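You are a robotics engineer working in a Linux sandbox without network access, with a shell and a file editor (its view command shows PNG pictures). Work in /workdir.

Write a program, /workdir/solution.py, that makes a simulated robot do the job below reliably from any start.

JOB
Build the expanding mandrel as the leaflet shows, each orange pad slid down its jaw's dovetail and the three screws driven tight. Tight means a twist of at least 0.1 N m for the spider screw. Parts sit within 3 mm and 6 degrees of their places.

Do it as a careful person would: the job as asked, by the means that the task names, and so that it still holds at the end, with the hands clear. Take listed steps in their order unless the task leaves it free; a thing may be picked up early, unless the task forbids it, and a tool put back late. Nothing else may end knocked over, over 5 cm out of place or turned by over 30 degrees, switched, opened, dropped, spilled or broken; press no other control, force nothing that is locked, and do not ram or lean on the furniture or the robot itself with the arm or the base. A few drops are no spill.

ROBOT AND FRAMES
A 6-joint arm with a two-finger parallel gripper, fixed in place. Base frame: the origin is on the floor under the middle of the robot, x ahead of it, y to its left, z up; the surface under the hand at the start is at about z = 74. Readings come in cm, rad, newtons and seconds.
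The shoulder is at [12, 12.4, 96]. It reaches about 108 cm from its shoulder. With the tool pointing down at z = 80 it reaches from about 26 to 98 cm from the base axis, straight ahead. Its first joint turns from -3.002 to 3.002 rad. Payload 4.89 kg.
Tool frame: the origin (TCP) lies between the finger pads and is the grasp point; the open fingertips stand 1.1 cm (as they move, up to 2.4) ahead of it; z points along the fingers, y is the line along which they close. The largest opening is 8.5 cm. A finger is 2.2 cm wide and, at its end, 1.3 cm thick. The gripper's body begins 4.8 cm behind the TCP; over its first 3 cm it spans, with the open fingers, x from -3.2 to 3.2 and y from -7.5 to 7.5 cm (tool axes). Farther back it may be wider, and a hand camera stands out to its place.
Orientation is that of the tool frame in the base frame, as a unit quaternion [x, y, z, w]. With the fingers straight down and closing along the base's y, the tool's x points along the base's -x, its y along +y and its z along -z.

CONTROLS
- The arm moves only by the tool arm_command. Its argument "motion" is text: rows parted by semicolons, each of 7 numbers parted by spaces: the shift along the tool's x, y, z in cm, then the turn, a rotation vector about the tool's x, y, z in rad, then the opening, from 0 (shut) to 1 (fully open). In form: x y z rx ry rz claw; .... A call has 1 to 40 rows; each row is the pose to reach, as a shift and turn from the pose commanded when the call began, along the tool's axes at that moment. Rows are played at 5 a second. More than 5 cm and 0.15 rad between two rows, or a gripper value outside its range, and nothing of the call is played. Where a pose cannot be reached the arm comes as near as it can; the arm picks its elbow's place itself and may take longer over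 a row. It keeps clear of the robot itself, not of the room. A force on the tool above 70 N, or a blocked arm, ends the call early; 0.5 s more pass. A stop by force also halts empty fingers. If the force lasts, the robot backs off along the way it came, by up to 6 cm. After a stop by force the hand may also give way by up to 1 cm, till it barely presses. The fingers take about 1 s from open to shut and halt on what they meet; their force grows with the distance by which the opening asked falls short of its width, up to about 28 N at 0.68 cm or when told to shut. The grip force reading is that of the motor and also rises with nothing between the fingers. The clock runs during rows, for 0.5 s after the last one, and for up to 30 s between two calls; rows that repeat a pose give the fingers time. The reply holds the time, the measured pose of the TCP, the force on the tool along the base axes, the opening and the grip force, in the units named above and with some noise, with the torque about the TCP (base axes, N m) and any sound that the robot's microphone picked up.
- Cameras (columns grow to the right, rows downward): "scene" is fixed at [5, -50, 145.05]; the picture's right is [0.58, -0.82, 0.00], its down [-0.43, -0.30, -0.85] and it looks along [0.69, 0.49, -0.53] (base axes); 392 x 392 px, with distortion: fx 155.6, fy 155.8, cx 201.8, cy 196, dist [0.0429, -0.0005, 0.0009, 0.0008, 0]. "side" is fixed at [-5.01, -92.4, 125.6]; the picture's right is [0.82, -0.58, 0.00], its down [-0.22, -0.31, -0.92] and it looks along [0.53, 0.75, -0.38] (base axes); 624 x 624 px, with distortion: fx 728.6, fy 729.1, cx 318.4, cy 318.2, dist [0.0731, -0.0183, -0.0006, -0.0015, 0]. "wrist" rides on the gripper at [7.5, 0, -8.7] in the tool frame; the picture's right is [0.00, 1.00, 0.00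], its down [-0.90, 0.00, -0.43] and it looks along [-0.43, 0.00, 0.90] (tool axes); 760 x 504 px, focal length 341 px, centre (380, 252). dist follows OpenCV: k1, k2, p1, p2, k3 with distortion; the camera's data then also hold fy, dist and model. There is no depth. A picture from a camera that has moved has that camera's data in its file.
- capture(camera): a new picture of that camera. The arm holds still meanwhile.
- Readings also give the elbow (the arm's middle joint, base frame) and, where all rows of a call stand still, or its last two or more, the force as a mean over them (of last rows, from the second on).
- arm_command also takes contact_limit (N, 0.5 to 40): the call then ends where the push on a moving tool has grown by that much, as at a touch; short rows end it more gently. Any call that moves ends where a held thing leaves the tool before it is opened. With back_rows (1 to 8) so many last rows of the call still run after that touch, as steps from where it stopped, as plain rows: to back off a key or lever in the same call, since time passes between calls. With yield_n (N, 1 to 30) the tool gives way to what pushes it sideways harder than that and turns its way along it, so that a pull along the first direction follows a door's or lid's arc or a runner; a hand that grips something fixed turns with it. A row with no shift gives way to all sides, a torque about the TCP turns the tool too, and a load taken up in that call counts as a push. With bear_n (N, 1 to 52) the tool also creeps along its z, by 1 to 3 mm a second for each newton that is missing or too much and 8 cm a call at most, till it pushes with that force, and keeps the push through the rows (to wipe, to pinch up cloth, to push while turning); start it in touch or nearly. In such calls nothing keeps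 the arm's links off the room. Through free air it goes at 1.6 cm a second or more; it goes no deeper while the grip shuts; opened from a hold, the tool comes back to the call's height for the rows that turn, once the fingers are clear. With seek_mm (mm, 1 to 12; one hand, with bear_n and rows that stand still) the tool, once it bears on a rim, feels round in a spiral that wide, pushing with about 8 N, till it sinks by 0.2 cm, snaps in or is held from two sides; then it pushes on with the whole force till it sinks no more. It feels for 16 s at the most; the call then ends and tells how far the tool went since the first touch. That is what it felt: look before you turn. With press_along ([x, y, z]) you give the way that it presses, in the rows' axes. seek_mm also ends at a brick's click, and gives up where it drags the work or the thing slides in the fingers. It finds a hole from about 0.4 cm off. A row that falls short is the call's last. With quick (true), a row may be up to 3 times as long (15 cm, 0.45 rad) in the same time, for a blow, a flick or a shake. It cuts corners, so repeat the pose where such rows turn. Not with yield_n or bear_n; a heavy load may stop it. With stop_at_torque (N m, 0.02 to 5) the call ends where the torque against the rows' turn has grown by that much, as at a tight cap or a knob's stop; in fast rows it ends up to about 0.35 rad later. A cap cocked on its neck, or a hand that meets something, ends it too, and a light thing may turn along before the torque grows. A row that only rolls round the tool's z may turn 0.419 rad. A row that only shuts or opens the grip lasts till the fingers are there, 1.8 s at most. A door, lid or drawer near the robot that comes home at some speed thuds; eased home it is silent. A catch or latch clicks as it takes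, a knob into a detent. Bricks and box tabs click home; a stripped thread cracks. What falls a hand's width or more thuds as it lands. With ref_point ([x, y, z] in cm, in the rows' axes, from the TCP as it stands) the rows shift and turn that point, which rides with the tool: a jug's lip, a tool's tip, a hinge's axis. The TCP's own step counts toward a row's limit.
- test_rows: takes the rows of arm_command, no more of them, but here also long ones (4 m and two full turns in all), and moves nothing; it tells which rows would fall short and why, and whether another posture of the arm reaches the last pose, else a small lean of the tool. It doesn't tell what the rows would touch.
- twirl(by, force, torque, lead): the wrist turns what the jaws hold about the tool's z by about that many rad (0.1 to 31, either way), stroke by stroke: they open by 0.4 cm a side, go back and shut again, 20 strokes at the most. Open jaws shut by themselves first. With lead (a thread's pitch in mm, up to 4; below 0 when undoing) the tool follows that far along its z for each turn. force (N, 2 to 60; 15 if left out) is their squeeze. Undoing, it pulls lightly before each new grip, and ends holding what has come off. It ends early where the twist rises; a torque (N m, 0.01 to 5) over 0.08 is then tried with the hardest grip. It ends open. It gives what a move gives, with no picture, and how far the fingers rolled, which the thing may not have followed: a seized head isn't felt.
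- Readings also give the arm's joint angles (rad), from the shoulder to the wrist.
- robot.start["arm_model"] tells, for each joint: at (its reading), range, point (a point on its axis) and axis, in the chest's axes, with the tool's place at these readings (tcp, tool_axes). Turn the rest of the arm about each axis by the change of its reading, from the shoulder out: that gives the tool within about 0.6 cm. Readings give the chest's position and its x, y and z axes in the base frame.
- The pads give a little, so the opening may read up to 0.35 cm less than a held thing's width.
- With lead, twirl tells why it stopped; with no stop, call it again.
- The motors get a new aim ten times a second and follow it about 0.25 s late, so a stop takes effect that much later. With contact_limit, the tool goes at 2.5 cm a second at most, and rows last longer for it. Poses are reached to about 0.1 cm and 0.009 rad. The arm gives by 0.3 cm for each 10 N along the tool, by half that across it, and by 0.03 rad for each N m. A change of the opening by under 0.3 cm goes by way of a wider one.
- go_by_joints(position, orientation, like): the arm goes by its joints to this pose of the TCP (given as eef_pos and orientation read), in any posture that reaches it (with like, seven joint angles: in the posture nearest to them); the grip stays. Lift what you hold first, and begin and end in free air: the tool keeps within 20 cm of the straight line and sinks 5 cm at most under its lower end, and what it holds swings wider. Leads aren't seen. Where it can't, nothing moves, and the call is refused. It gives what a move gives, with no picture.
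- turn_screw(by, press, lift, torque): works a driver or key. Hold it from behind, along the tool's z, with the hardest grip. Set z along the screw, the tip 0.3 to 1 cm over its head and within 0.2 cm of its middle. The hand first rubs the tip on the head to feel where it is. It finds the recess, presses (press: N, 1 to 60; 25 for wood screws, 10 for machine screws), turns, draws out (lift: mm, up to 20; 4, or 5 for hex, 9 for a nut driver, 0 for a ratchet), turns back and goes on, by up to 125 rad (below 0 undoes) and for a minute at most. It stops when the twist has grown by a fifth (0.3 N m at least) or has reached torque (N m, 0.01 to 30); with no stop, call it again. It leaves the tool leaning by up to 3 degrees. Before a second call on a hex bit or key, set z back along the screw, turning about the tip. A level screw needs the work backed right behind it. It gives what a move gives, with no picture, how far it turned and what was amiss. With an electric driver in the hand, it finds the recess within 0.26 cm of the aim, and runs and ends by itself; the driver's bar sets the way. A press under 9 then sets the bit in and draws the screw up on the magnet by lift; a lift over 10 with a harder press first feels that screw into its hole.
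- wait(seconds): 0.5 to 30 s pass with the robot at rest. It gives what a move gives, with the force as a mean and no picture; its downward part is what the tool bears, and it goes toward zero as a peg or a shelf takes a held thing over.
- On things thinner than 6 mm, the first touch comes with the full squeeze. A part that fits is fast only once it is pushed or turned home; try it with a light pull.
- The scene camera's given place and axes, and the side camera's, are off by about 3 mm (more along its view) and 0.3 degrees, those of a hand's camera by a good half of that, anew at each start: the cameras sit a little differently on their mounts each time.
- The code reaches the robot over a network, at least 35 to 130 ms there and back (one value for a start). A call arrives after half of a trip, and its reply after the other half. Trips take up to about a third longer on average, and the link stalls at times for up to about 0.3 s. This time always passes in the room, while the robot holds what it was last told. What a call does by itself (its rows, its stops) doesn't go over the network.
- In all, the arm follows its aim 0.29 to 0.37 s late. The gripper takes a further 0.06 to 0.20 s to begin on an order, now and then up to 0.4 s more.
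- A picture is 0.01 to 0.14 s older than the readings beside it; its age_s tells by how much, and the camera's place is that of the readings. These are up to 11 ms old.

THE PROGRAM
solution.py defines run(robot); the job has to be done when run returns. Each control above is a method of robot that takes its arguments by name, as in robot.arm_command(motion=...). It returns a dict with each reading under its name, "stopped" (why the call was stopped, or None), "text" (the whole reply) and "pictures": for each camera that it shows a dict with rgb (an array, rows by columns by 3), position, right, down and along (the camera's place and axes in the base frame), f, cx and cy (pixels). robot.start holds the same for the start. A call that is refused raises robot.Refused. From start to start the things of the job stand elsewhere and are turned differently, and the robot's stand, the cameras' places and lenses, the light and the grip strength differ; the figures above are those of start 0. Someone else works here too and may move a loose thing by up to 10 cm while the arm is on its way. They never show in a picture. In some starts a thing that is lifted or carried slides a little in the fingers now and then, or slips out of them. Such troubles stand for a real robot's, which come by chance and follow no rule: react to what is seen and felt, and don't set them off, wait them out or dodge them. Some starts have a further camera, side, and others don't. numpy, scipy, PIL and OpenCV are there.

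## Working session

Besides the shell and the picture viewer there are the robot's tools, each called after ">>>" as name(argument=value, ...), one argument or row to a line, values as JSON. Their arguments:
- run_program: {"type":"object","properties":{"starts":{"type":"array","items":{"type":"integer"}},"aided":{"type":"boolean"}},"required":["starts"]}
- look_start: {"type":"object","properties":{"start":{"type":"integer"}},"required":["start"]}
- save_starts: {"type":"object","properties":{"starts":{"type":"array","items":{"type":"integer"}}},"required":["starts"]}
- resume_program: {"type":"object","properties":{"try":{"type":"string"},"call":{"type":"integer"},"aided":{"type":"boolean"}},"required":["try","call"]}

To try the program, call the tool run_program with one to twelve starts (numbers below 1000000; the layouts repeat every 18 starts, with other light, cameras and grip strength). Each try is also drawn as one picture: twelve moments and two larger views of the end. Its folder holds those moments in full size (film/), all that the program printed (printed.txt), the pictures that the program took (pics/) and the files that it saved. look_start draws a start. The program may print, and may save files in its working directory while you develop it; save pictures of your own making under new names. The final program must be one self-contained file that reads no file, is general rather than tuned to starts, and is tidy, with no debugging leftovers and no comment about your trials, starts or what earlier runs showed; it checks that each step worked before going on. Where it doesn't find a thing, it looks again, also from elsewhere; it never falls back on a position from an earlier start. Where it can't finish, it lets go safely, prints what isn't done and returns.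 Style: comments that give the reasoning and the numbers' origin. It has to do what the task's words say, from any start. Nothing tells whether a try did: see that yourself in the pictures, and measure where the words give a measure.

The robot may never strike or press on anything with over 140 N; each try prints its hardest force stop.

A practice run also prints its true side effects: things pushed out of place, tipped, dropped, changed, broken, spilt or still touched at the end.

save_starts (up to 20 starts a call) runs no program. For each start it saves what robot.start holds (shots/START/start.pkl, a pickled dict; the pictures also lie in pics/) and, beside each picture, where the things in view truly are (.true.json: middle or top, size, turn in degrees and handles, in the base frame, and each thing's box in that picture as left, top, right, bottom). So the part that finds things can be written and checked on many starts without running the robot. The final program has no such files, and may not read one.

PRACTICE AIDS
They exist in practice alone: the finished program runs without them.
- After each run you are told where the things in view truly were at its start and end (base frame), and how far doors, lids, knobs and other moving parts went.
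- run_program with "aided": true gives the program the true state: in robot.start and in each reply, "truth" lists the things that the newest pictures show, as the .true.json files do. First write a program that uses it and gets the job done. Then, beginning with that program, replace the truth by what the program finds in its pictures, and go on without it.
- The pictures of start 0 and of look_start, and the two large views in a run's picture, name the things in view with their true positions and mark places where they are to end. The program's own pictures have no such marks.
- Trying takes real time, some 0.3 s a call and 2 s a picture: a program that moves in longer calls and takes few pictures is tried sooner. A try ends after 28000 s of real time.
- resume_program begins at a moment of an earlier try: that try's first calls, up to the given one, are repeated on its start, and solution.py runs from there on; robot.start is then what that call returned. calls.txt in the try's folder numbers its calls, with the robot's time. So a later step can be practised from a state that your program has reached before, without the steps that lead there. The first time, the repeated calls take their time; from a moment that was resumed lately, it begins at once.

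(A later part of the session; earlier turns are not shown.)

View /workdir/tmp/sc.png

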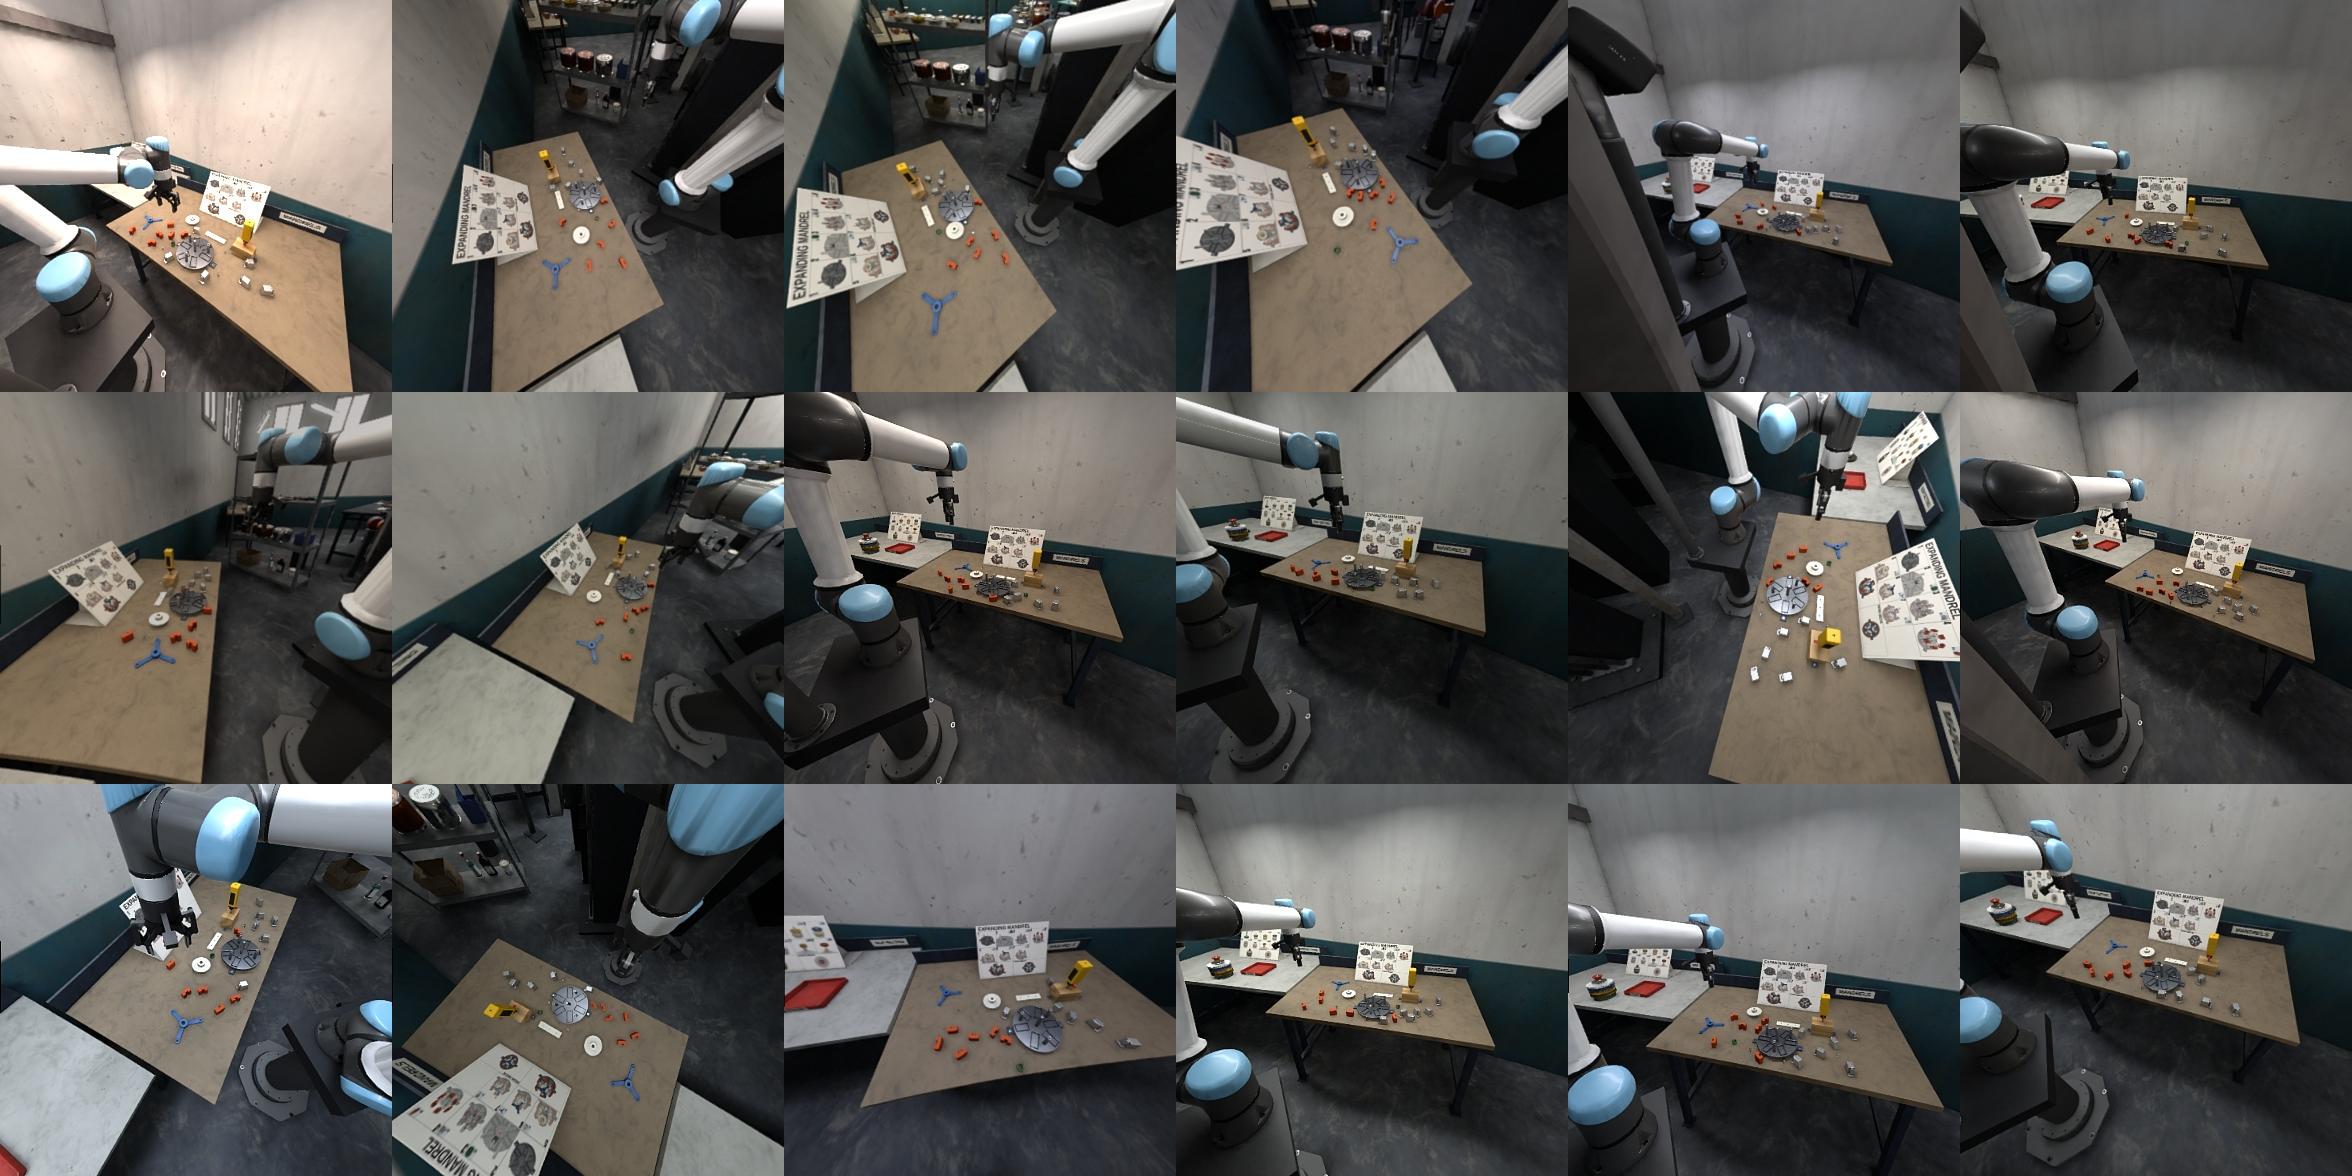

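View /workdir/tmp/a.png

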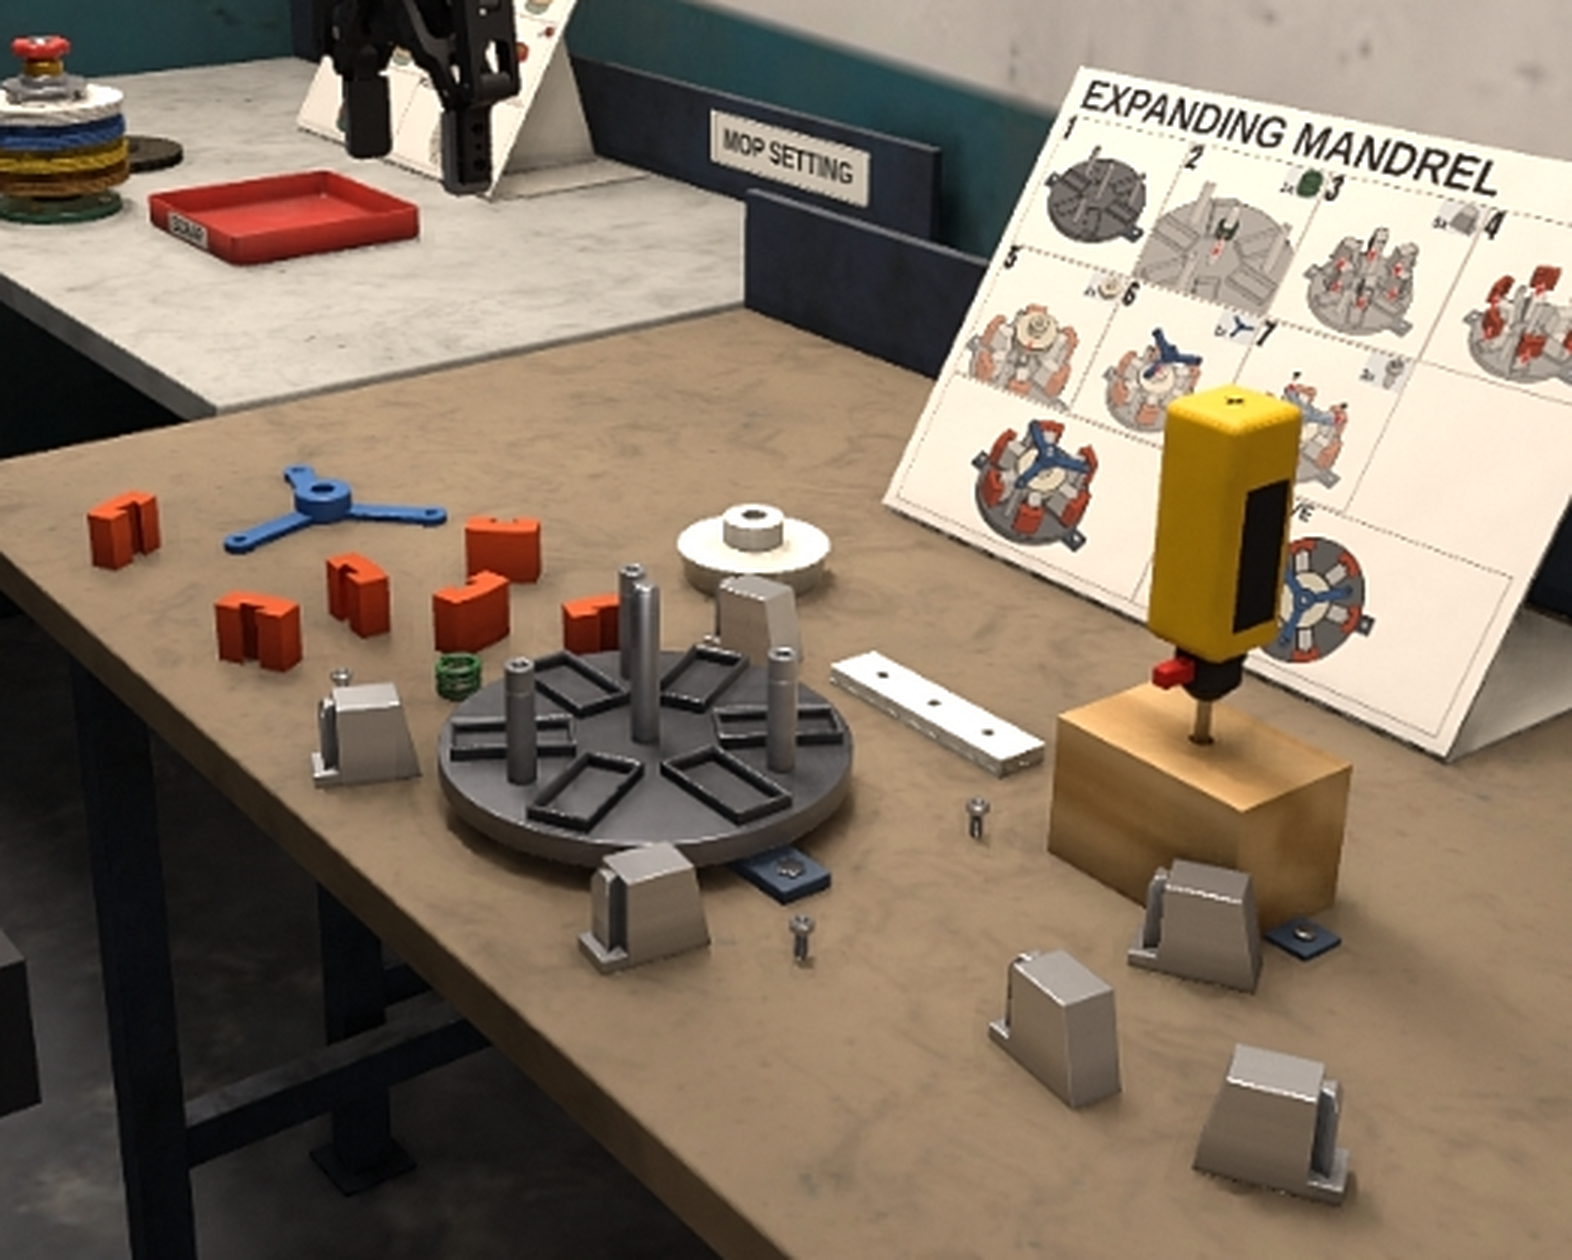

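```bash
cd /workdir; cat > tmp/truth.py <<'E'
import json,glob,numpy as np
def truth(i):
    out={}
    for f in glob.glob(f'/workdir/shots/{i}/pics/*.true.json'):
        for t in json.load(open(f))['things']:
            out[(t['name'],tuple(t.get('centre',t.get('top',[0]))))]=t
    return list(out.values())
if __name__=='__main__':
    names={}
    for i in range(18):
        T=truth(i)
        import collections
        print(i,dict(collections.Counter(t['name'].split()[-1] for t in T)))
        for t in T:
            names.setdefault(t['name'],[]).append((i,t))
    for n,v in names.items():
        print(n,len(v),set(tuple(t['size']) for i,t in v if 'size' in t),set(t.get('tilt') for i,t in v),set(tuple(t.get('foot_top_z',[])) for i,t in v), set(k for i,t in v for k in t))
E
python3 tmp/truth.py
```

```text
0 {'jaw': 6, 'pad': 6, 'spring': 1, 'cone': 1, 'spider': 1, 'screw': 1}
1 {'jaw': 6, 'pad': 6, 'spring': 1, 'cone': 1, 'spider': 1, 'screw': 1}
2 {'jaw': 6, 'pad': 6, 'spring': 1, 'cone': 1, 'spider': 1, 'screw': 1}
3 {'jaw': 6, 'pad': 6, 'spring': 1, 'cone': 1, 'spider': 1, 'screw': 1}
4 {'jaw': 6, 'pad': 6, 'spring': 1, 'cone': 1, 'spider': 1, 'screw': 1}
5 {'jaw': 6, 'pad': 6, 'spring': 1, 'cone': 1, 'spider': 1, 'screw': 1}
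6 {'jaw': 6, 'pad': 6, 'spring': 1, 'cone': 1, 'spider': 1, 'screw': 1}
7 {'jaw': 6, 'pad': 6, 'spring': 1, 'cone': 1, 'spider': 1, 'screw': 1}
8 {'jaw': 6, 'pad': 6, 'spring': 1, 'cone': 1, 'spider': 1, 'screw': 1}
9 {'jaw': 6, 'pad': 6, 'spring': 1, 'cone': 1, 'spider': 1, 'screw': 1}
10 {'jaw': 6, 'pad': 6, 'spring': 1, 'cone': 1, 'spider': 1, 'screw': 1}
11 {'jaw': 6, 'pad': 6, 'spring': 1, 'cone': 1, 'spider': 1, 'screw': 1}
12 {'jaw': 6, 'pad': 6, 'spring': 1, 'cone': 1, 'spider': 1, 'screw': 1}
13 {'jaw': 6, 'pad': 6, 'spring': 1, 'cone': 1, 'spider': 1, 'screw': 1}
14 {'jaw': 6, 'pad': 6, 'spring': 1, 'cone': 1, 'spider': 1, 'screw': 1}
15 {'jaw': 6, 'pad': 6, 'spring': 1, 'cone': 1, 'spider': 1, 'screw': 1}
16 {'jaw': 6, 'pad': 6, 'spring': 1, 'cone': 1, 'spider': 1, 'screw': 1}
17 {'jaw': 6, 'pad': 6, 'spring': 1, 'cone': 1, 'spider': 1, 'screw': 1}
mandrel jaw 108 {(5.2, 2.4, 4.2)} {0} {(74.0, 78.2)} {'foot_top_z', 'size', 'tilt', 'centre', 'yaw', 'name', 'box'}
orange rubber pad 108 {(2.0, 4.2, 3.4)} {0} {(74.0, 77.4)} {'foot_top_z', 'size', 'tilt', 'centre', 'yaw', 'name', 'box'}
green return spring 18 {(2.5, 2.4, 1.8)} {0} {(74.0, 75.8)} {'foot_top_z', 'size', 'tilt', 'centre', 'yaw', 'name', 'box'}
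white spreader cone 18 {(9.0, 8.9, 4.0)} {0} {(74.0, 78.0)} {'foot_top_z', 'size', 'tilt', 'centre', 'yaw', 'name', 'box'}
blue retaining spider 18 {(14.0, 12.4, 1.8)} {0} {(74.0, 75.8)} {'foot_top_z', 'size', 'tilt', 'centre', 'yaw', 'name', 'box'}
spider screw 18 {(1.1, 1.1, 1.8)} {0, 78} {(74.0, 75.8), (73.6, 75.3)} {'foot_top_z', 'size', 'tilt', 'centre', 'yaw', 'name'}
```

```bash
cd /workdir; cat > tmp/t2.py <<'E'
from truth import *
for i in range(18):
    for t in truth(i):
        if 'screw' in t['name'] or 'spring' in t['name']: print(i,t)
E
cd tmp; python3 t2.py
```

```text
0 {'name': 'green return spring', 'centre': [46.7, -1.3, 74.9], 'size': [2.5, 2.4, 1.8], 'yaw': 112.0, 'tilt': 0, 'foot_top_z': [74.0, 75.8]}
0 {'name': 'spider screw', 'centre': [41.1, 1.1, 74.9], 'size': [1.1, 1.1, 1.8], 'yaw': -79.0, 'tilt': 0, 'foot_top_z': [74.0, 75.8]}
1 {'name': 'green return spring', 'centre': [47.5, 29.5, 74.9], 'size': [2.5, 2.4, 1.8], 'yaw': -77.0, 'tilt': 0, 'foot_top_z': [74.0, 75.8]}
1 {'name': 'spider screw', 'centre': [87.0, 22.9, 74.9], 'size': [1.1, 1.1, 1.8], 'yaw': -64.0, 'tilt': 0, 'foot_top_z': [74.0, 75.8]}
2 {'name': 'green return spring', 'centre': [69.2, 50.0, 74.9], 'size': [2.5, 2.4, 1.8], 'yaw': -40.0, 'tilt': 0, 'foot_top_z': [74.0, 75.8], 'box': [152, 229, 157, 234]}
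2 {'name': 'spider screw', 'centre': [70.2, 67.4, 74.9], 'size': [1.1, 1.1, 1.8], 'yaw': -165.0, 'tilt': 0, 'foot_top_z': [74.0, 75.8]}
3 {'name': 'green return spring', 'centre': [56.5, 66.0, 74.9], 'size': [2.5, 2.4, 1.8], 'yaw': 146.0, 'tilt': 0, 'foot_top_z': [74.0, 75.8], 'box': [157, 247, 165, 254]}
3 {'name': 'spider screw', 'centre': [49.9, 26.0, 74.9], 'size': [1.1, 1.1, 1.8], 'yaw': 52.0, 'tilt': 0, 'foot_top_z': [74.0, 75.8]}
4 {'name': 'green return spring', 'centre': [50.7, 29.1, 74.9], 'size': [2.5, 2.4, 1.8], 'yaw': 91.0, 'tilt': 0, 'foot_top_z': [74.0, 75.8]}
4 {'name': 'spider screw', 'centre': [53.5, 9.4, 74.9], 'size': [1.1, 1.1, 1.8], 'yaw': 121.0, 'tilt': 0, 'foot_top_z': [74.0, 75.8]}
5 {'name': 'green return spring', 'centre': [70.8, 16.6, 74.9], 'size': [2.5, 2.4, 1.8], 'yaw': -142.0, 'tilt': 0, 'foot_top_z': [74.0, 75.8]}
5 {'name': 'spider screw', 'centre': [36.3, 51.7, 74.9], 'size': [1.1, 1.1, 1.8], 'yaw': -60.0, 'tilt': 0, 'foot_top_z': [74.0, 75.8]}
6 {'name': 'green return spring', 'centre': [85.8, 17.5, 74.9], 'size': [2.5, 2.4, 1.8], 'yaw': 127.0, 'tilt': 0, 'foot_top_z': [74.0, 75.8]}
6 {'name': 'spider screw', 'centre': [61.4, 51.5, 74.9], 'size': [1.1, 1.1, 1.8], 'yaw': 123.0, 'tilt': 0, 'foot_top_z': [74.0, 75.8]}
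7 {'name': 'green return spring', 'centre': [44.9, 34.1, 74.9], 'size': [2.5, 2.4, 1.8], 'yaw': -28.0, 'tilt': 0, 'foot_top_z': [74.0, 75.8], 'box': [237, 236, 242, 241]}
7 {'name': 'spider screw', 'centre': [76.2, 28.2, 74.4], 'size': [1.1, 1.1, 1.8], 'yaw': -74.0, 'tilt': 78, 'foot_top_z': [73.6, 75.3]}
8 {'name': 'green return spring', 'centre': [74.4, 15.3, 74.9], 'size': [2.5, 2.4, 1.8], 'yaw': -16.0, 'tilt': 0, 'foot_top_z': [74.0, 75.8]}
8 {'name': 'spider screw', 'centre': [65.3, 42.8, 74.9], 'size': [1.1, 1.1, 1.8], 'yaw': -99.0, 'tilt': 0, 'foot_top_z': [74.0, 75.8]}
9 {'name': 'green return spring', 'centre': [67.7, 12.7, 74.9], 'size': [2.5, 2.4, 1.8], 'yaw': -139.0, 'tilt': 0, 'foot_top_z': [74.0, 75.8]}
9 {'name': 'spider screw', 'centre': [60.0, 40.0, 74.9], 'size': [1.1, 1.1, 1.8], 'yaw': 100.0, 'tilt': 0, 'foot_top_z': [74.0, 75.8]}
10 {'name': 'green return spring', 'centre': [61.3, -5.4, 74.9], 'size': [2.5, 2.4, 1.8], 'yaw': 134.0, 'tilt': 0, 'foot_top_z': [74.0, 75.8], 'box': [258, 168, 263, 174]}
10 {'name': 'spider screw', 'centre': [60.9, -40.5, 74.9], 'size': [1.1, 1.1, 1.8], 'yaw': 168.0, 'tilt': 0, 'foot_top_z': [74.0, 75.8]}
11 {'name': 'green return spring', 'centre': [50.5, 63.1, 74.9], 'size': [2.5, 2.4, 1.8], 'yaw': -128.0, 'tilt': 0, 'foot_top_z': [74.0, 75.8]}
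11 {'name': 'spider screw', 'centre': [66.9, 22.3, 74.9], 'size': [1.1, 1.1, 1.8], 'yaw': 116.0, 'tilt': 0, 'foot_top_z': [74.0, 75.8]}
12 {'name': 'green return spring', 'centre': [59.4, 27.5, 74.9], 'size': [2.5, 2.4, 1.8], 'yaw': 97.0, 'tilt': 0, 'foot_top_z': [74.0, 75.8], 'box': [210, 169, 214, 175]}
12 {'name': 'spider screw', 'centre': [74.7, 2.6, 74.9], 'size': [1.1, 1.1, 1.8], 'yaw': 70.0, 'tilt': 0, 'foot_top_z': [74.0, 75.8]}
13 {'name': 'green return spring', 'centre': [31.6, 77.8, 74.9], 'size': [2.5, 2.4, 1.8], 'yaw': 153.0, 'tilt': 0, 'foot_top_z': [74.0, 75.8]}
13 {'name': 'spider screw', 'centre': [29.8, 71.1, 74.9], 'size': [1.1, 1.1, 1.8], 'yaw': -120.0, 'tilt': 0, 'foot_top_z': [74.0, 75.8]}
14 {'name': 'green return spring', 'centre': [18.2, 57.1, 74.9], 'size': [2.5, 2.4, 1.8], 'yaw': -52.0, 'tilt': 0, 'foot_top_z': [74.0, 75.8], 'box': [232, 278, 240, 288]}
14 {'name': 'spider screw', 'centre': [-4.3, 83.1, 74.9], 'size': [1.1, 1.1, 1.8], 'yaw': -132.0, 'tilt': 0, 'foot_top_z': [74.0, 75.8]}
15 {'name': 'green return spring', 'centre': [84.2, 22.4, 74.9], 'size': [2.5, 2.4, 1.8], 'yaw': -178.0, 'tilt': 0, 'foot_top_z': [74.0, 75.8]}
15 {'name': 'spider screw', 'centre': [61.3, 23.0, 74.9], 'size': [1.1, 1.1, 1.8], 'yaw': 155.0, 'tilt': 0, 'foot_top_z': [74.0, 75.8]}
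16 {'name': 'green return spring', 'centre': [47.8, 25.7, 74.9], 'size': [2.5, 2.4, 1.8], 'yaw': -135.0, 'tilt': 0, 'foot_top_z': [74.0, 75.8], 'box': [163, 255, 169, 261]}
16 {'name': 'spider screw', 'centre': [61.8, 2.7, 74.9], 'size': [1.1, 1.1, 1.8], 'yaw': 34.0, 'tilt': 0, 'foot_top_z': [74.0, 75.8]}
17 {'name': 'green return spring', 'centre': [74.4, 25.3, 74.9], 'size': [2.5, 2.4, 1.8], 'yaw': -104.0, 'tilt': 0, 'foot_top_z': [74.0, 75.8]}
17 {'name': 'spider screw', 'centre': [90.2, -8.4, 74.9], 'size': [1.1, 1.1, 1.8], 'yaw': -80.0, 'tilt': 0, 'foot_top_z': [74.0, 75.8]}
```

```bash
cd /workdir; cat > lib_motion.py <<'E'
import numpy as np, cv2, pickle
from scipy.spatial.transform import Rotation as Rot

def down(yaw):
    """tool down; tool x at this heading"""
    c,s=np.cos(yaw),np.sin(yaw)
    x=np.array([c,s,0.]); z=np.array([0,0,-1.]); y=np.cross(z,x)
    return np.column_stack([x,y,z])

class Arm:
    def __init__(s,robot):
        s.r=robot; s.last=robot.start
        s.p=np.array(robot.start['eef_pos'],float); s.R=Rot.from_quat(robot.start['orientation']).as_matrix()
        s.g=min(1,robot.start['finger_gap']/8.5); s.n=0
    def rows(s,poses):
        out=[]
        for p,R,g in poses:
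            d=s.R.T@(p-s.p); r=Rot.from_matrix(s.R.T@R).as_rotvec()
            out.append(' '.join('%.4f'%v for v in [*d,*r,g]))
        return '; '.join(out)
    def move(s,p=None,R=None,g=None,step=4.5,hold=1,**kw):
        p=s.p if p is None else np.array(p,float); R=s.R if R is None else R; g=s.g if g is None else g
        rv=Rot.from_matrix(s.R.T@R).as_rotvec()
        n=int(max(1,np.ceil(np.linalg.norm(p-s.p)/step),np.ceil(np.linalg.norm(rv)/0.14)))
        poses=[(s.p+(p-s.p)*k/n,s.R@Rot.from_rotvec(rv*k/n).as_matrix(),g) for k in range(1,n+1)]+[(p,R,g)]*hold
        while poses:
            ch,poses=poses[:40],poses[40:]
            s.last=s.r.arm_command(motion=s.rows(ch),**kw)
            s.p,s.R,s.g=ch[-1]
            if s.last['stopped']:
                print('STOP',s.last['text'])
                s.p=np.array(s.last['eef_pos']); break
        return s.last
    def snap(s,name,cam='wrist'):
        r=s.r.capture(camera=cam)
        pic=r['pictures'][cam]
        pickle.dump(r,open(f'{name}.pkl','wb'))
        return r
E
cat > body.py <<'E'
def look_pose(cam,target,up):
    a=np.array(target,float)-cam; a/=np.linalg.norm(a)
    r=np.cross(a,up); r/=np.linalg.norm(r); d=np.cross(a,r)
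    C=np.column_stack([r,d,a])
    Ct=np.column_stack([[0,1,0],[-0.9026,0,-0.4305],[-0.4305,0,0.9026]])
    R=C@Ct.T
    R=Rot.from_matrix(R).as_matrix()
    return np.array(cam)-R@np.array([7.5,0,-8.7]),R
def run(robot):
    a=Arm(robot)
    r=a.move([44,-10,104]); print(r['text']); print(r.keys(), r['pictures'].keys())
    r=a.snap('v0'); print(r['text'])
    # leaflet
    for k,(cam,tg) in enumerate([([58,-14,104],[88,-18,86]),([67,-8,104],[90,-10,90]),([67,-22,104],[90,-24,90]),([64,-10,98],[84,-12,80])]):
        p,R=look_pose(np.array(cam,float),tg,np.array([0,0,1.]))
        print(p, Rot.from_matrix(R).as_quat())
        d=a.R.T@(p-a.p); rv=Rot.from_matrix(a.R.T@R).as_rotvec()
        print(robot.test_rows(motion=' '.join('%.3f'%v for v in [*d,*rv,1]))['text'])
    for k,(p,yaw) in enumerate([([50,-15,92],np.pi),([50,-15,92],np.pi/2),([50,-15,92],0.0),([62,-12,100],0.),([68,-10,104],0.)]):
        r=a.move(p,down(yaw)); print(r['text']); a.snap(f'v{k+1}')
E
cat lib_motion.py body.py > solution.py
```

```text
(no output)
```

>>> run_program(
  starts=[0],
  aided=true,
)

```text
start 0: the program ran to its end; ended at 14 s after 16 calls; force stops 0; side effects: none; picture: runs/002_start0/film.png
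truly, at the start (base frame, cm): mandrel jaw middle [62.1, -6.8, 76.1], turned 103.0 degrees; orange rubber pad middle [40.0, 8.4, 75.7], turned 31.0 degrees; mandrel jaw middle [40.7, -27.0, 76.1], turned 172.0 degrees; orange rubber pad middle [55.1, -2.5, 75.7], turned 75.0 degrees; mandrel jaw middle [50.9, -51.8, 76.1], turned -58.0 degrees; orange rubber pad middle [39.7, 26.3, 75.7], turned 118.0 degrees; mandrel jaw middle [38.5, -6.4, 76.1], turned 158.0 degrees; orange rubber pad middle [50.5, 3.5, 75.7], turned -75.0 degrees; mandrel jaw middle [58.8, -41.4, 76.1], turned 122.0 degrees; orange rubber pad middle [46.7, 9.6, 75.7], turned -1.0 degrees; mandrel jaw middle [48.9, -42.9, 76.1], turned 83.0 degrees; orange rubber pad middle [56.7, 10.4, 75.7], turned -132.0 degrees; green return spring middle [46.7, -1.3, 74.9], turned 112.0 degrees; white spreader cone middle [68.8, 1.8, 76.0], turned 140.0 degrees; blue retaining spider middle [53.9, 24.3, 74.9], turned 46.0 degrees; spider screw middle [41.1, 1.1, 74.9], turned -79.0 degrees
truly, at the end (base frame, cm): mandrel jaw middle [62.1, -6.8, 76.1], turned 103.0 degrees; orange rubber pad middle [40.0, 8.4, 75.7], turned 31.0 degrees; mandrel jaw middle [40.7, -27.0, 76.1], turned 172.0 degrees; orange rubber pad middle [55.1, -2.5, 75.7], turned 75.0 degrees; mandrel jaw middle [50.9, -51.8, 76.1], turned -58.0 degrees; orange rubber pad middle [39.7, 26.3, 75.7], turned 118.0 degrees; mandrel jaw middle [38.5, -6.4, 76.1], turned 158.0 degrees; orange rubber pad middle [50.5, 3.5, 75.7], turned -75.0 degrees; mandrel jaw middle [58.8, -41.4, 76.1], turned 122.0 degrees; orange rubber pad middle [46.7, 9.6, 75.7], turned -1.0 degrees; mandrel jaw middle [48.9, -42.9, 76.1], turned 83.0 degrees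; orange rubber pad middle [56.7, 10.4, 75.7], turned -132.0 degrees; green return spring middle [46.7, -1.3, 74.9], turned 112.0 degrees; white spreader cone middle [68.8, 1.8, 76.0], turned 140.0 degrees; blue retaining spider middle [53.9, 24.3, 74.9], turned 46.0 degrees; spider screw middle [41.1, 1.1, 74.9], turned -79.0 degrees
joint 6 at its end (1 is at the shoulder); short by 1.6 cm and 0.175 rad; another posture of the arm reaches the last pose)
[ 70.20653334 -10.62065333  88.3546004 ] [ 0.79945759 -0.03987344  0.59865361  0.02985822]
would fall short: row 1 (row 1: joint 6 at its end (1 is at the shoulder); short by 1.9 cm and 0.227 rad; another posture of the arm reaches the last pose)
t: 3.8
eef_pos: [50.05, -15.02, 91.89]
orientation: [0.0, 1.0, 0.0, 0.0]
contact_force: [0.3, 0.3, 0.7]
ft_torque: [-0.02, 0.01, 0.0]
finger_gap: 8.54
gripper_force: 0.1
joint angles: [-0.62, 0.056, 0.0, 2.122, 2.178, 1.571, -0.621]
elbow: [8.41, -0.86, 138.42]
joints allow a turn about the tool's z of: [3.665, -2.443]
chest position: [-0.01, 0.0, 96.01]
chest axes: [[1.0, 0.0, 0.0], [0.0, 1.0, 0.0], [0.0, 0.0, 1.0]]
t: 7.3
eef_pos: [49.99, -14.98, 91.97]
orientation: [0.706, 0.708, -0.002, -0.001]
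contact_force: [-0.3, -0.6, 0.7]
ft_torque: [-0.02, 0.0, 0.0]
finger_gap: 8.54
gripper_force: 0.0
joint angles: [-0.618, 0.054, 0.0, 2.121, 2.173, 1.574, 0.949]
elbow: [8.41, -0.86, 138.42]
joints allow a turn about the tool's z of: [2.094, -4.014]
chest position: [-0.01, 0.0, 96.01]
chest axes: [[1.0, 0.0, 0.0], [0.0, 1.0, 0.0], [0.0, 0.0, 1.0]]
t: 10.8
eef_pos: [49.98, -14.96, 91.96]
orientation: [1.0, -0.001, 0.0, 0.0]
contact_force: [0.6, 0.1, -0.1]
ft_torque: [-0.02, 0.0, 0.02]
finger_gap: 8.54
gripper_force: 0.1
joint angles: [-0.62, 0.052, 0.0, 2.122, 2.175, 1.571, 2.524]
elbow: [7.93, -0.8, 138.58]
joints allow a turn about the tool's z of: [0.524, -5.585]
chest position: [-0.01, 0.0, 96.01]
chest axes: [[1.0, 0.0, 0.0], [0.0, 1.0, 0.0], [0.0, 0.0, 1.0]]
t: 12.7
eef_pos: [61.98, -11.94, 99.93]
orientation: [1.0, 0.0, -0.001, 0.0]
contact_force: [-0.5, -0.8, 0.1]
ft_torque: [0.0, -0.02, -0.01]
finger_gap: 8.54
gripper_force: 0.1
joint angles: [-0.447, 0.209, 0.0, 1.71, 1.918, 1.571, 2.695]
elbow: [14.14, -3.19, 137.71]
joints allow a turn about the tool's z of: [0.349, -5.76]
chest position: [-0.01, 0.0, 96.01]
chest axes: [[1.0, 0.0, 0.0], [0.0, 1.0, 0.0], [0.0, 0.0, 1.0]]
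t: 14.2
eef_pos: [68.04, -9.99, 103.9]
orientation: [1.0, 0.0, -0.001, 0.0]
contact_force: [0.4, 0.0, 0.0]
ft_torque: [0.01, 0.03, -0.02]
finger_gap: 8.54
gripper_force: 0.1
joint angles: [-0.375, 0.314, 0.0, 1.471, 1.784, 1.571, 2.768]
elbow: [18.43, -3.98, 136.25]
joints allow a turn about the tool's z of: [0.175, -5.76]
chest position: [-0.01, 0.0, 96.01]
chest axes: [[1.0, 0.0, 0.0], [0.0, 1.0, 0.0], [0.0, 0.0, 1.0]]
```

```bash
cd /workdir; ls -R runs/002_start0 | head -70; head -50 runs/002_start0/printed.txt; cat runs/002_start0/calls.txt | cut -c1-200
```

```text
runs/002_start0:
calls.txt
film
film.png
pics
printed.txt
solution.py
v0.pkl
v1.pkl
v2.pkl
v3.pkl
v4.pkl
v5.pkl

runs/002_start0/film:
00_0s.png
01_0s.png
02_7s.png
03_7s.png
04_7s.png
05_7s.png
06_13s.png
07_13s.png
08_13s.png
09_13s.png
10_14s.png
11_14s.png

runs/002_start0/pics:
000_scene.json
000_scene.png
000_side.json
000_side.png
000_wrist.json
000_wrist.png
002_wrist.json
002_wrist.png
008_wrist.json
008_wrist.png
011_wrist.json
011_wrist.png
013_wrist.json
013_wrist.png
016_wrist.json
016_wrist.png
018_wrist.json
018_wrist.png
t: 1.4
eef_pos: [44.02, -10.01, 104.02]
orientation: [-0.001, 1.0, 0.0, 0.001]
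contact_force: [0.4, 0.1, 0.3]
ft_torque: [-0.04, -0.04, -0.03]
finger_gap: 8.54
gripper_force: 0.0
joint angles: [-0.606, -0.269, 0.0, 2.065, 1.798, 1.571, -0.606]
elbow: [-2.76, 7.06, 137.01]
joints allow a turn about the tool's z of: [3.665, -2.443]
chest position: [-0.01, 0.0, 96.01]
chest axes: [[1.0, -0.0001, 0.0], [0.0001, 1.0, 0.0], [0.0, 0.0, 1.0]]
dict_keys(['stopped', 'text', 't', 'eef_pos', 'orientation', 'contact_force', 'ft_torque', 'finger_gap', 'gripper_force', 'joint angles', 'elbow', "joints allow a turn about the tool's z of", 'chest position', 'chest axes', 'truth', 'pictures']) dict_keys([])
taken
[ 65.90834426 -15.0544459   95.73645143] [ 0.73708325 -0.04892241  0.67254905  0.04463908]
would fall short: row 1 (row 1: joint 6 at its end (1 is at the shoulder); short by 1.1 cm and 0.157 rad; another posture of the arm reaches the last pose)
[74.87743583 -8.68499442 95.66832626] [ 0.74089148 -0.03215201  0.67022392  0.02908529]
would fall short: row 1 (row 1: joint 6 at its end (1 is at the shoulder); short by 1.0 cm and 0.14 rad; another posture of the arm reaches the last pose)
[ 74.87743583 -22.68499442  95.66832626] [ 0.74089148 -0.03215201  0.67022392  0.02908529]
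would fall short: row 1 (row 1: joint 6 at its end (1 is at the shoulder); short by 1.6 cm and 0.175 rad; another posture of the arm reaches the last pose)
[ 70.20653334 -10.62065333  88.3546004 ] [ 0.79945759 -0.03987344  0.59865361  0.02985822]
would fall short: row 1 (row 1: joint 6 at its end (1 is at the shoulder); short by 1.9 cm and 0.227 rad; another posture of the arm reaches the last pose)
t: 3.8
eef_pos: [50.05, -15.02, 91.89]
orientation: [0.0, 1.0, 0.0, 0.0]
contact_force: [0.3, 0.3, 0.7]
ft_torque: [-0.02, 0.01, 0.0]
finger_gap: 8.54
gripper_force: 0.1
joint angles: [-0.62, 0.056, 0.0, 2.122, 2.178, 1.571, -0.621]
elbow: [8.41, -0.86, 138.42]
joints allow a turn about the tool's z of: [3.665, -2.443]
chest position: [-0.01, 0.0, 96.01]
chest axes: [[1.0, 0.0, 0.0], [0.0, 1.0, 0.0], [0.0, 0.0, 1.0]]
t: 7.3
eef_pos: [49.99, -14.98, 91.97]
orientation: [0.706, 0.708, -0.002, -0.001]
contact_force: [-0.3, -0.6, 0.7]
ft_torque: [-0.02, 0.0, 0.0]
finger_gap: 8.54
gripper_force: 0.0
joint angles: [-0.618, 0.054, 0.0, 2.121, 2.173, 1.574, 0.949]
elbow: [8.41, -0.86, 138.42]
joints allow a turn about the tool's z of: [2.094, -4.014]
chest position: [-0.01, 0.0, 96.01]
chest axes: [[1.0, 0.0, 0.0], [0.0, 1.0, 0.0], [0.0, 0.0, 1.0]]
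t: 10.8
eef_pos: [49.98, -14.96, 91.96]
orientation: [1.0, -0.001, 0.0, 0.0]
contact_force: [0.6, 0.1, -0.1]
1 1.4 s arm_command
2 1.5 s capture
3 1.7 s test_rows
4 1.8 s test_rows
5 1.9 s test_rows
6 2.0 s test_rows
7 3.8 s arm_command
8 3.9 s capture
9 7.3 s arm_command
10 7.4 s capture
11 10.8 s arm_command
12 10.9 s capture
13 12.7 s arm_command
14 12.8 s capture
15 14.2 s arm_command
16 14.3 s capture
```

```bash
cd /workdir; python3 -c "
from PIL import Image
im=Image.new('RGB',(1520,1008))
for i,n in enumerate(['008','011','013','016']):
    im.paste(Image.open(f'runs/002_start0/pics/{n}_wrist.png'),((i%2)*760,(i//2)*504))
im.save('tmp/a.png')"
cat > body.py <<'E'
def look_pose(cam,target,up):
    a=np.array(target,float)-cam; a/=np.linalg.norm(a)
    r=np.cross(a,up); r/=np.linalg.norm(r); d=np.cross(a,r)
    C=np.column_stack([r,d,a])
    Ct=np.column_stack([[0,1,0],[-0.9026,0,-0.4305],[-0.4305,0,0.9026]])
    R=C@Ct.T
    R=Rot.from_matrix(R).as_matrix()
    return np.array(cam)-R@np.array([7.5,0,-8.7]),R
def run(robot):
    a=Arm(robot)
    r=a.move([50,-10,108])
    for k,(cam,tg) in enumerate([([58,-18,110],[85,-22,78]),([70,-8,108],[90,-10,86]),([70,-20,108],[90,-22,86]),([68,-8,102],[86,-10,80])]):
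        p,R=look_pose(np.array(cam,float),tg,np.array([0,0,-1.]))
        r=a.move(p,R); print(r['text']); a.snap(f'v{k+1}')
E
cat lib_motion.py body.py > solution.py
```

```text
(no output)
```

View /workdir/tmp/a.png

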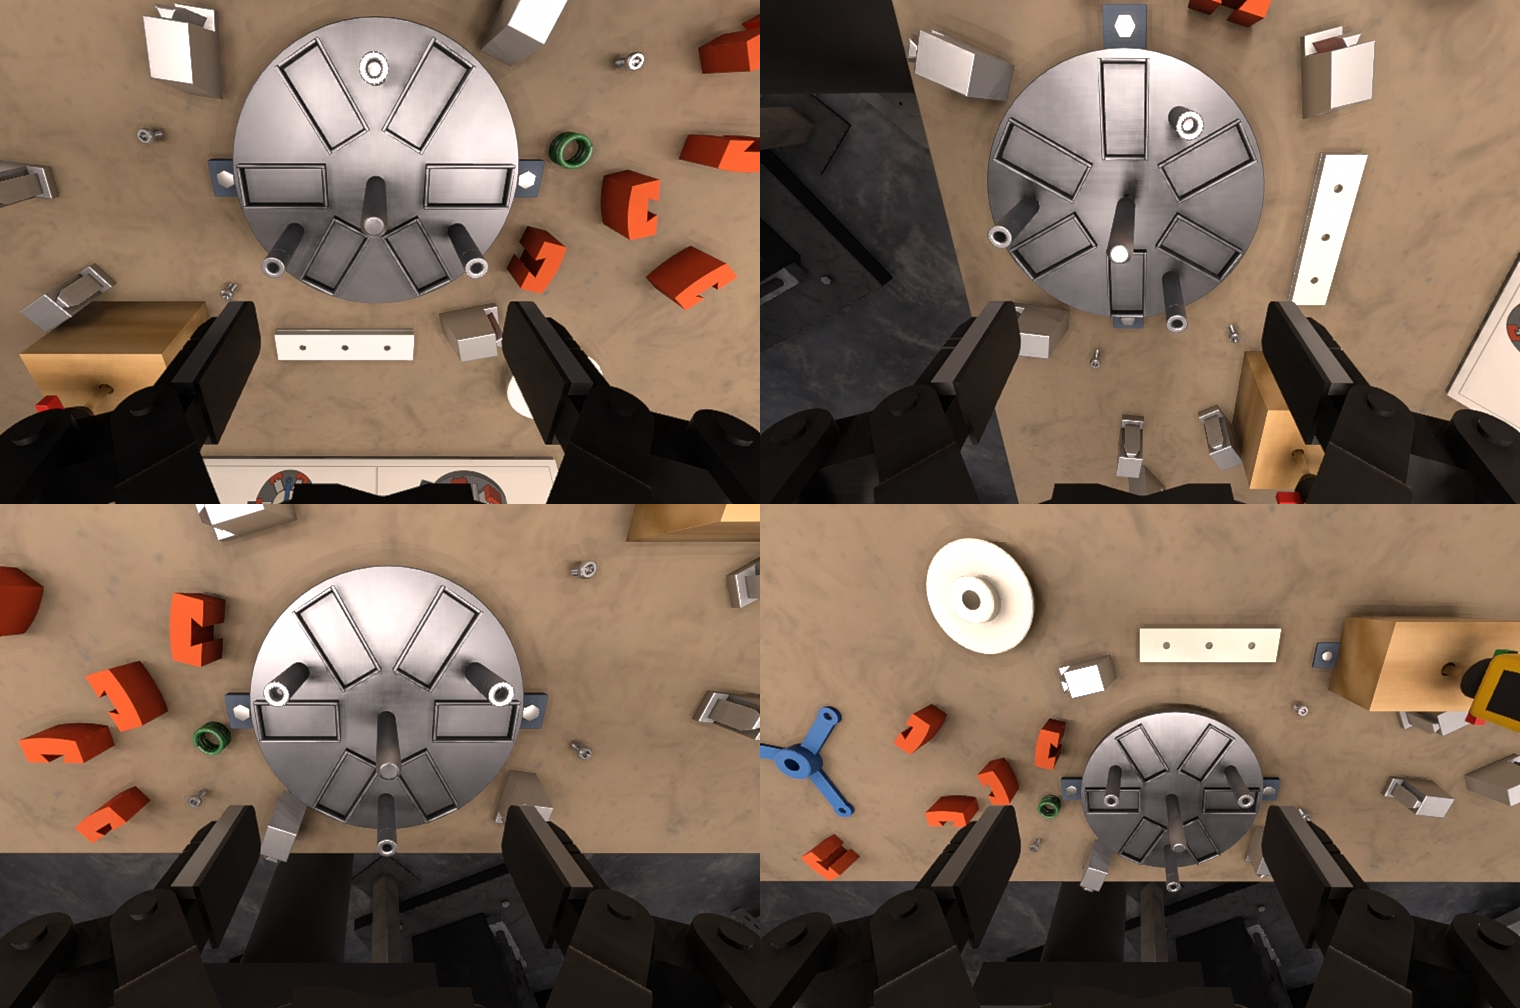

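>>> run_program(
  starts=[0],
  aided=true,
)

```text
start 0: the program ran to its end; ended at 9 s after 9 calls; force stops 0; side effects: none; picture: runs/003_start0/film.png
truly, at the start (base frame, cm): mandrel jaw middle [62.1, -6.8, 76.1], turned 103.0 degrees; orange rubber pad middle [40.0, 8.4, 75.7], turned 31.0 degrees; mandrel jaw middle [40.7, -27.0, 76.1], turned 172.0 degrees; orange rubber pad middle [55.1, -2.5, 75.7], turned 75.0 degrees; mandrel jaw middle [50.9, -51.8, 76.1], turned -58.0 degrees; orange rubber pad middle [39.7, 26.3, 75.7], turned 118.0 degrees; mandrel jaw middle [38.5, -6.4, 76.1], turned 158.0 degrees; orange rubber pad middle [50.5, 3.5, 75.7], turned -75.0 degrees; mandrel jaw middle [58.8, -41.4, 76.1], turned 122.0 degrees; orange rubber pad middle [46.7, 9.6, 75.7], turned -1.0 degrees; mandrel jaw middle [48.9, -42.9, 76.1], turned 83.0 degrees; orange rubber pad middle [56.7, 10.4, 75.7], turned -132.0 degrees; green return spring middle [46.7, -1.3, 74.9], turned 112.0 degrees; white spreader cone middle [68.8, 1.8, 76.0], turned 140.0 degrees; blue retaining spider middle [53.9, 24.3, 74.9], turned 46.0 degrees; spider screw middle [41.1, 1.1, 74.9], turned -79.0 degrees
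truly, at the end (base frame, cm): mandrel jaw middle [62.1, -6.8, 76.1], turned 103.0 degrees; orange rubber pad middle [40.0, 8.4, 75.7], turned 31.0 degrees; mandrel jaw middle [40.7, -27.0, 76.1], turned 172.0 degrees; orange rubber pad middle [55.1, -2.5, 75.7], turned 75.0 degrees; mandrel jaw middle [50.9, -51.8, 76.1], turned -58.0 degrees; orange rubber pad middle [39.7, 26.3, 75.7], turned 118.0 degrees; mandrel jaw middle [38.5, -6.4, 76.1], turned 158.0 degrees; orange rubber pad middle [50.5, 3.5, 75.7], turned -75.0 degrees; mandrel jaw middle [58.8, -41.4, 76.1], turned 122.0 degrees; orange rubber pad middle [46.7, 9.6, 75.7], turned -1.0 degrees; mandrel jaw middle [48.9, -42.9, 76.1], turned 83.0 degrees; orange rubber pad middle [56.7, 10.4, 75.7], turned -132.0 degrees; green return spring middle [46.7, -1.3, 74.9], turned 112.0 degrees; white spreader cone middle [68.8, 1.8, 76.0], turned 140.0 degrees; blue retaining spider middle [53.9, 24.3, 74.9], turned 46.0 degrees; spider screw middle [41.1, 1.1, 74.9], turned -79.0 degrees
t: 3.5
eef_pos: [67.47, -19.44, 103.41]
orientation: [0.073, 0.989, -0.01, 0.129]
contact_force: [-0.3, -0.2, 0.3]
ft_torque: [0.01, 0.0, 0.03]
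finger_gap: 8.54
gripper_force: 0.1
joint angles: [-0.555, 0.239, 0.0, 1.667, 2.145, 1.47, -0.396]
elbow: [14.99, -4.69, 137.41]
joints allow a turn about the tool's z of: [3.316, -2.618]
chest position: [-0.01, 0.0, 96.01]
chest axes: [[1.0, 0.0, 0.0001], [0.0, 1.0, 0.0], [-0.0001, 0.0, 1.0]]
t: 5.4
eef_pos: [79.67, -8.83, 101.77]
orientation: [0.048, 0.988, -0.005, 0.145]
contact_force: [0.2, -0.6, -0.5]
ft_torque: [-0.01, -0.02, 0.03]
finger_gap: 8.54
gripper_force: 0.1
joint angles: [-0.323, 0.463, 0.0, 1.417, 2.164, 1.504, -0.216]
elbow: [24.23, -5.26, 134.05]
joints allow a turn about the tool's z of: [3.142, -2.793]
chest position: [-0.01, 0.0, 96.01]
chest axes: [[1.0, 0.0001, 0.0], [-0.0001, 1.0, 0.0], [0.0, 0.0, 1.0]]
t: 7.1
eef_pos: [79.7, -20.93, 101.78]
orientation: [0.049, 0.988, -0.005, 0.146]
contact_force: [-0.5, 0.0, 0.4]
ft_torque: [0.02, -0.04, -0.01]
finger_gap: 8.54
gripper_force: 0.1
joint angles: [-0.489, 0.518, 0.0, 1.326, 2.115, 1.457, -0.375]
elbow: [24.8, -9.2, 132.59]
joints allow a turn about the tool's z of: [3.316, -2.618]
chest position: [-0.01, 0.0, 96.01]
chest axes: [[1.0, -0.0001, 0.0], [0.0001, 1.0, 0.0], [0.0, 0.0, 1.0]]
t: 9.0
eef_pos: [77.33, -9.05, 95.32]
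orientation: [0.053, 0.991, -0.007, 0.123]
contact_force: [-0.9, -0.5, 0.0]
ft_torque: [0.01, 0.0, -0.01]
finger_gap: 8.54
gripper_force: 0.1
joint angles: [-0.332, 0.482, 0.0, 1.545, 2.267, 1.515, -0.22]
elbow: [25.03, -5.73, 133.78]
joints allow a turn about the tool's z of: [3.142, -2.793]
chest position: [-0.01, 0.0, 96.01]
chest axes: [[1.0, 0.0001, 0.0], [-0.0001, 1.0, 0.0], [0.0, 0.0, 1.0]]
```

```bash
cd /workdir; ls runs/003_start0/pics; python3 -c "
from PIL import Image
im=Image.new('RGB',(1520,1008))
for i,n in enumerate(['003','005','007','009']):
    import glob
    f=sorted(glob.glob('runs/003_start0/pics/*_wrist.png'))[i+1]
    im.paste(Image.open(f).rotate(180),((i%2)*760,(i//2)*504))
im.save('tmp/a.png')"
```

```text
000_scene.json
000_scene.png
000_side.json
000_side.png
000_wrist.json
000_wrist.png
003_wrist.json
003_wrist.png
006_wrist.json
006_wrist.png
008_wrist.json
008_wrist.png
010_wrist.json
010_wrist.png
```

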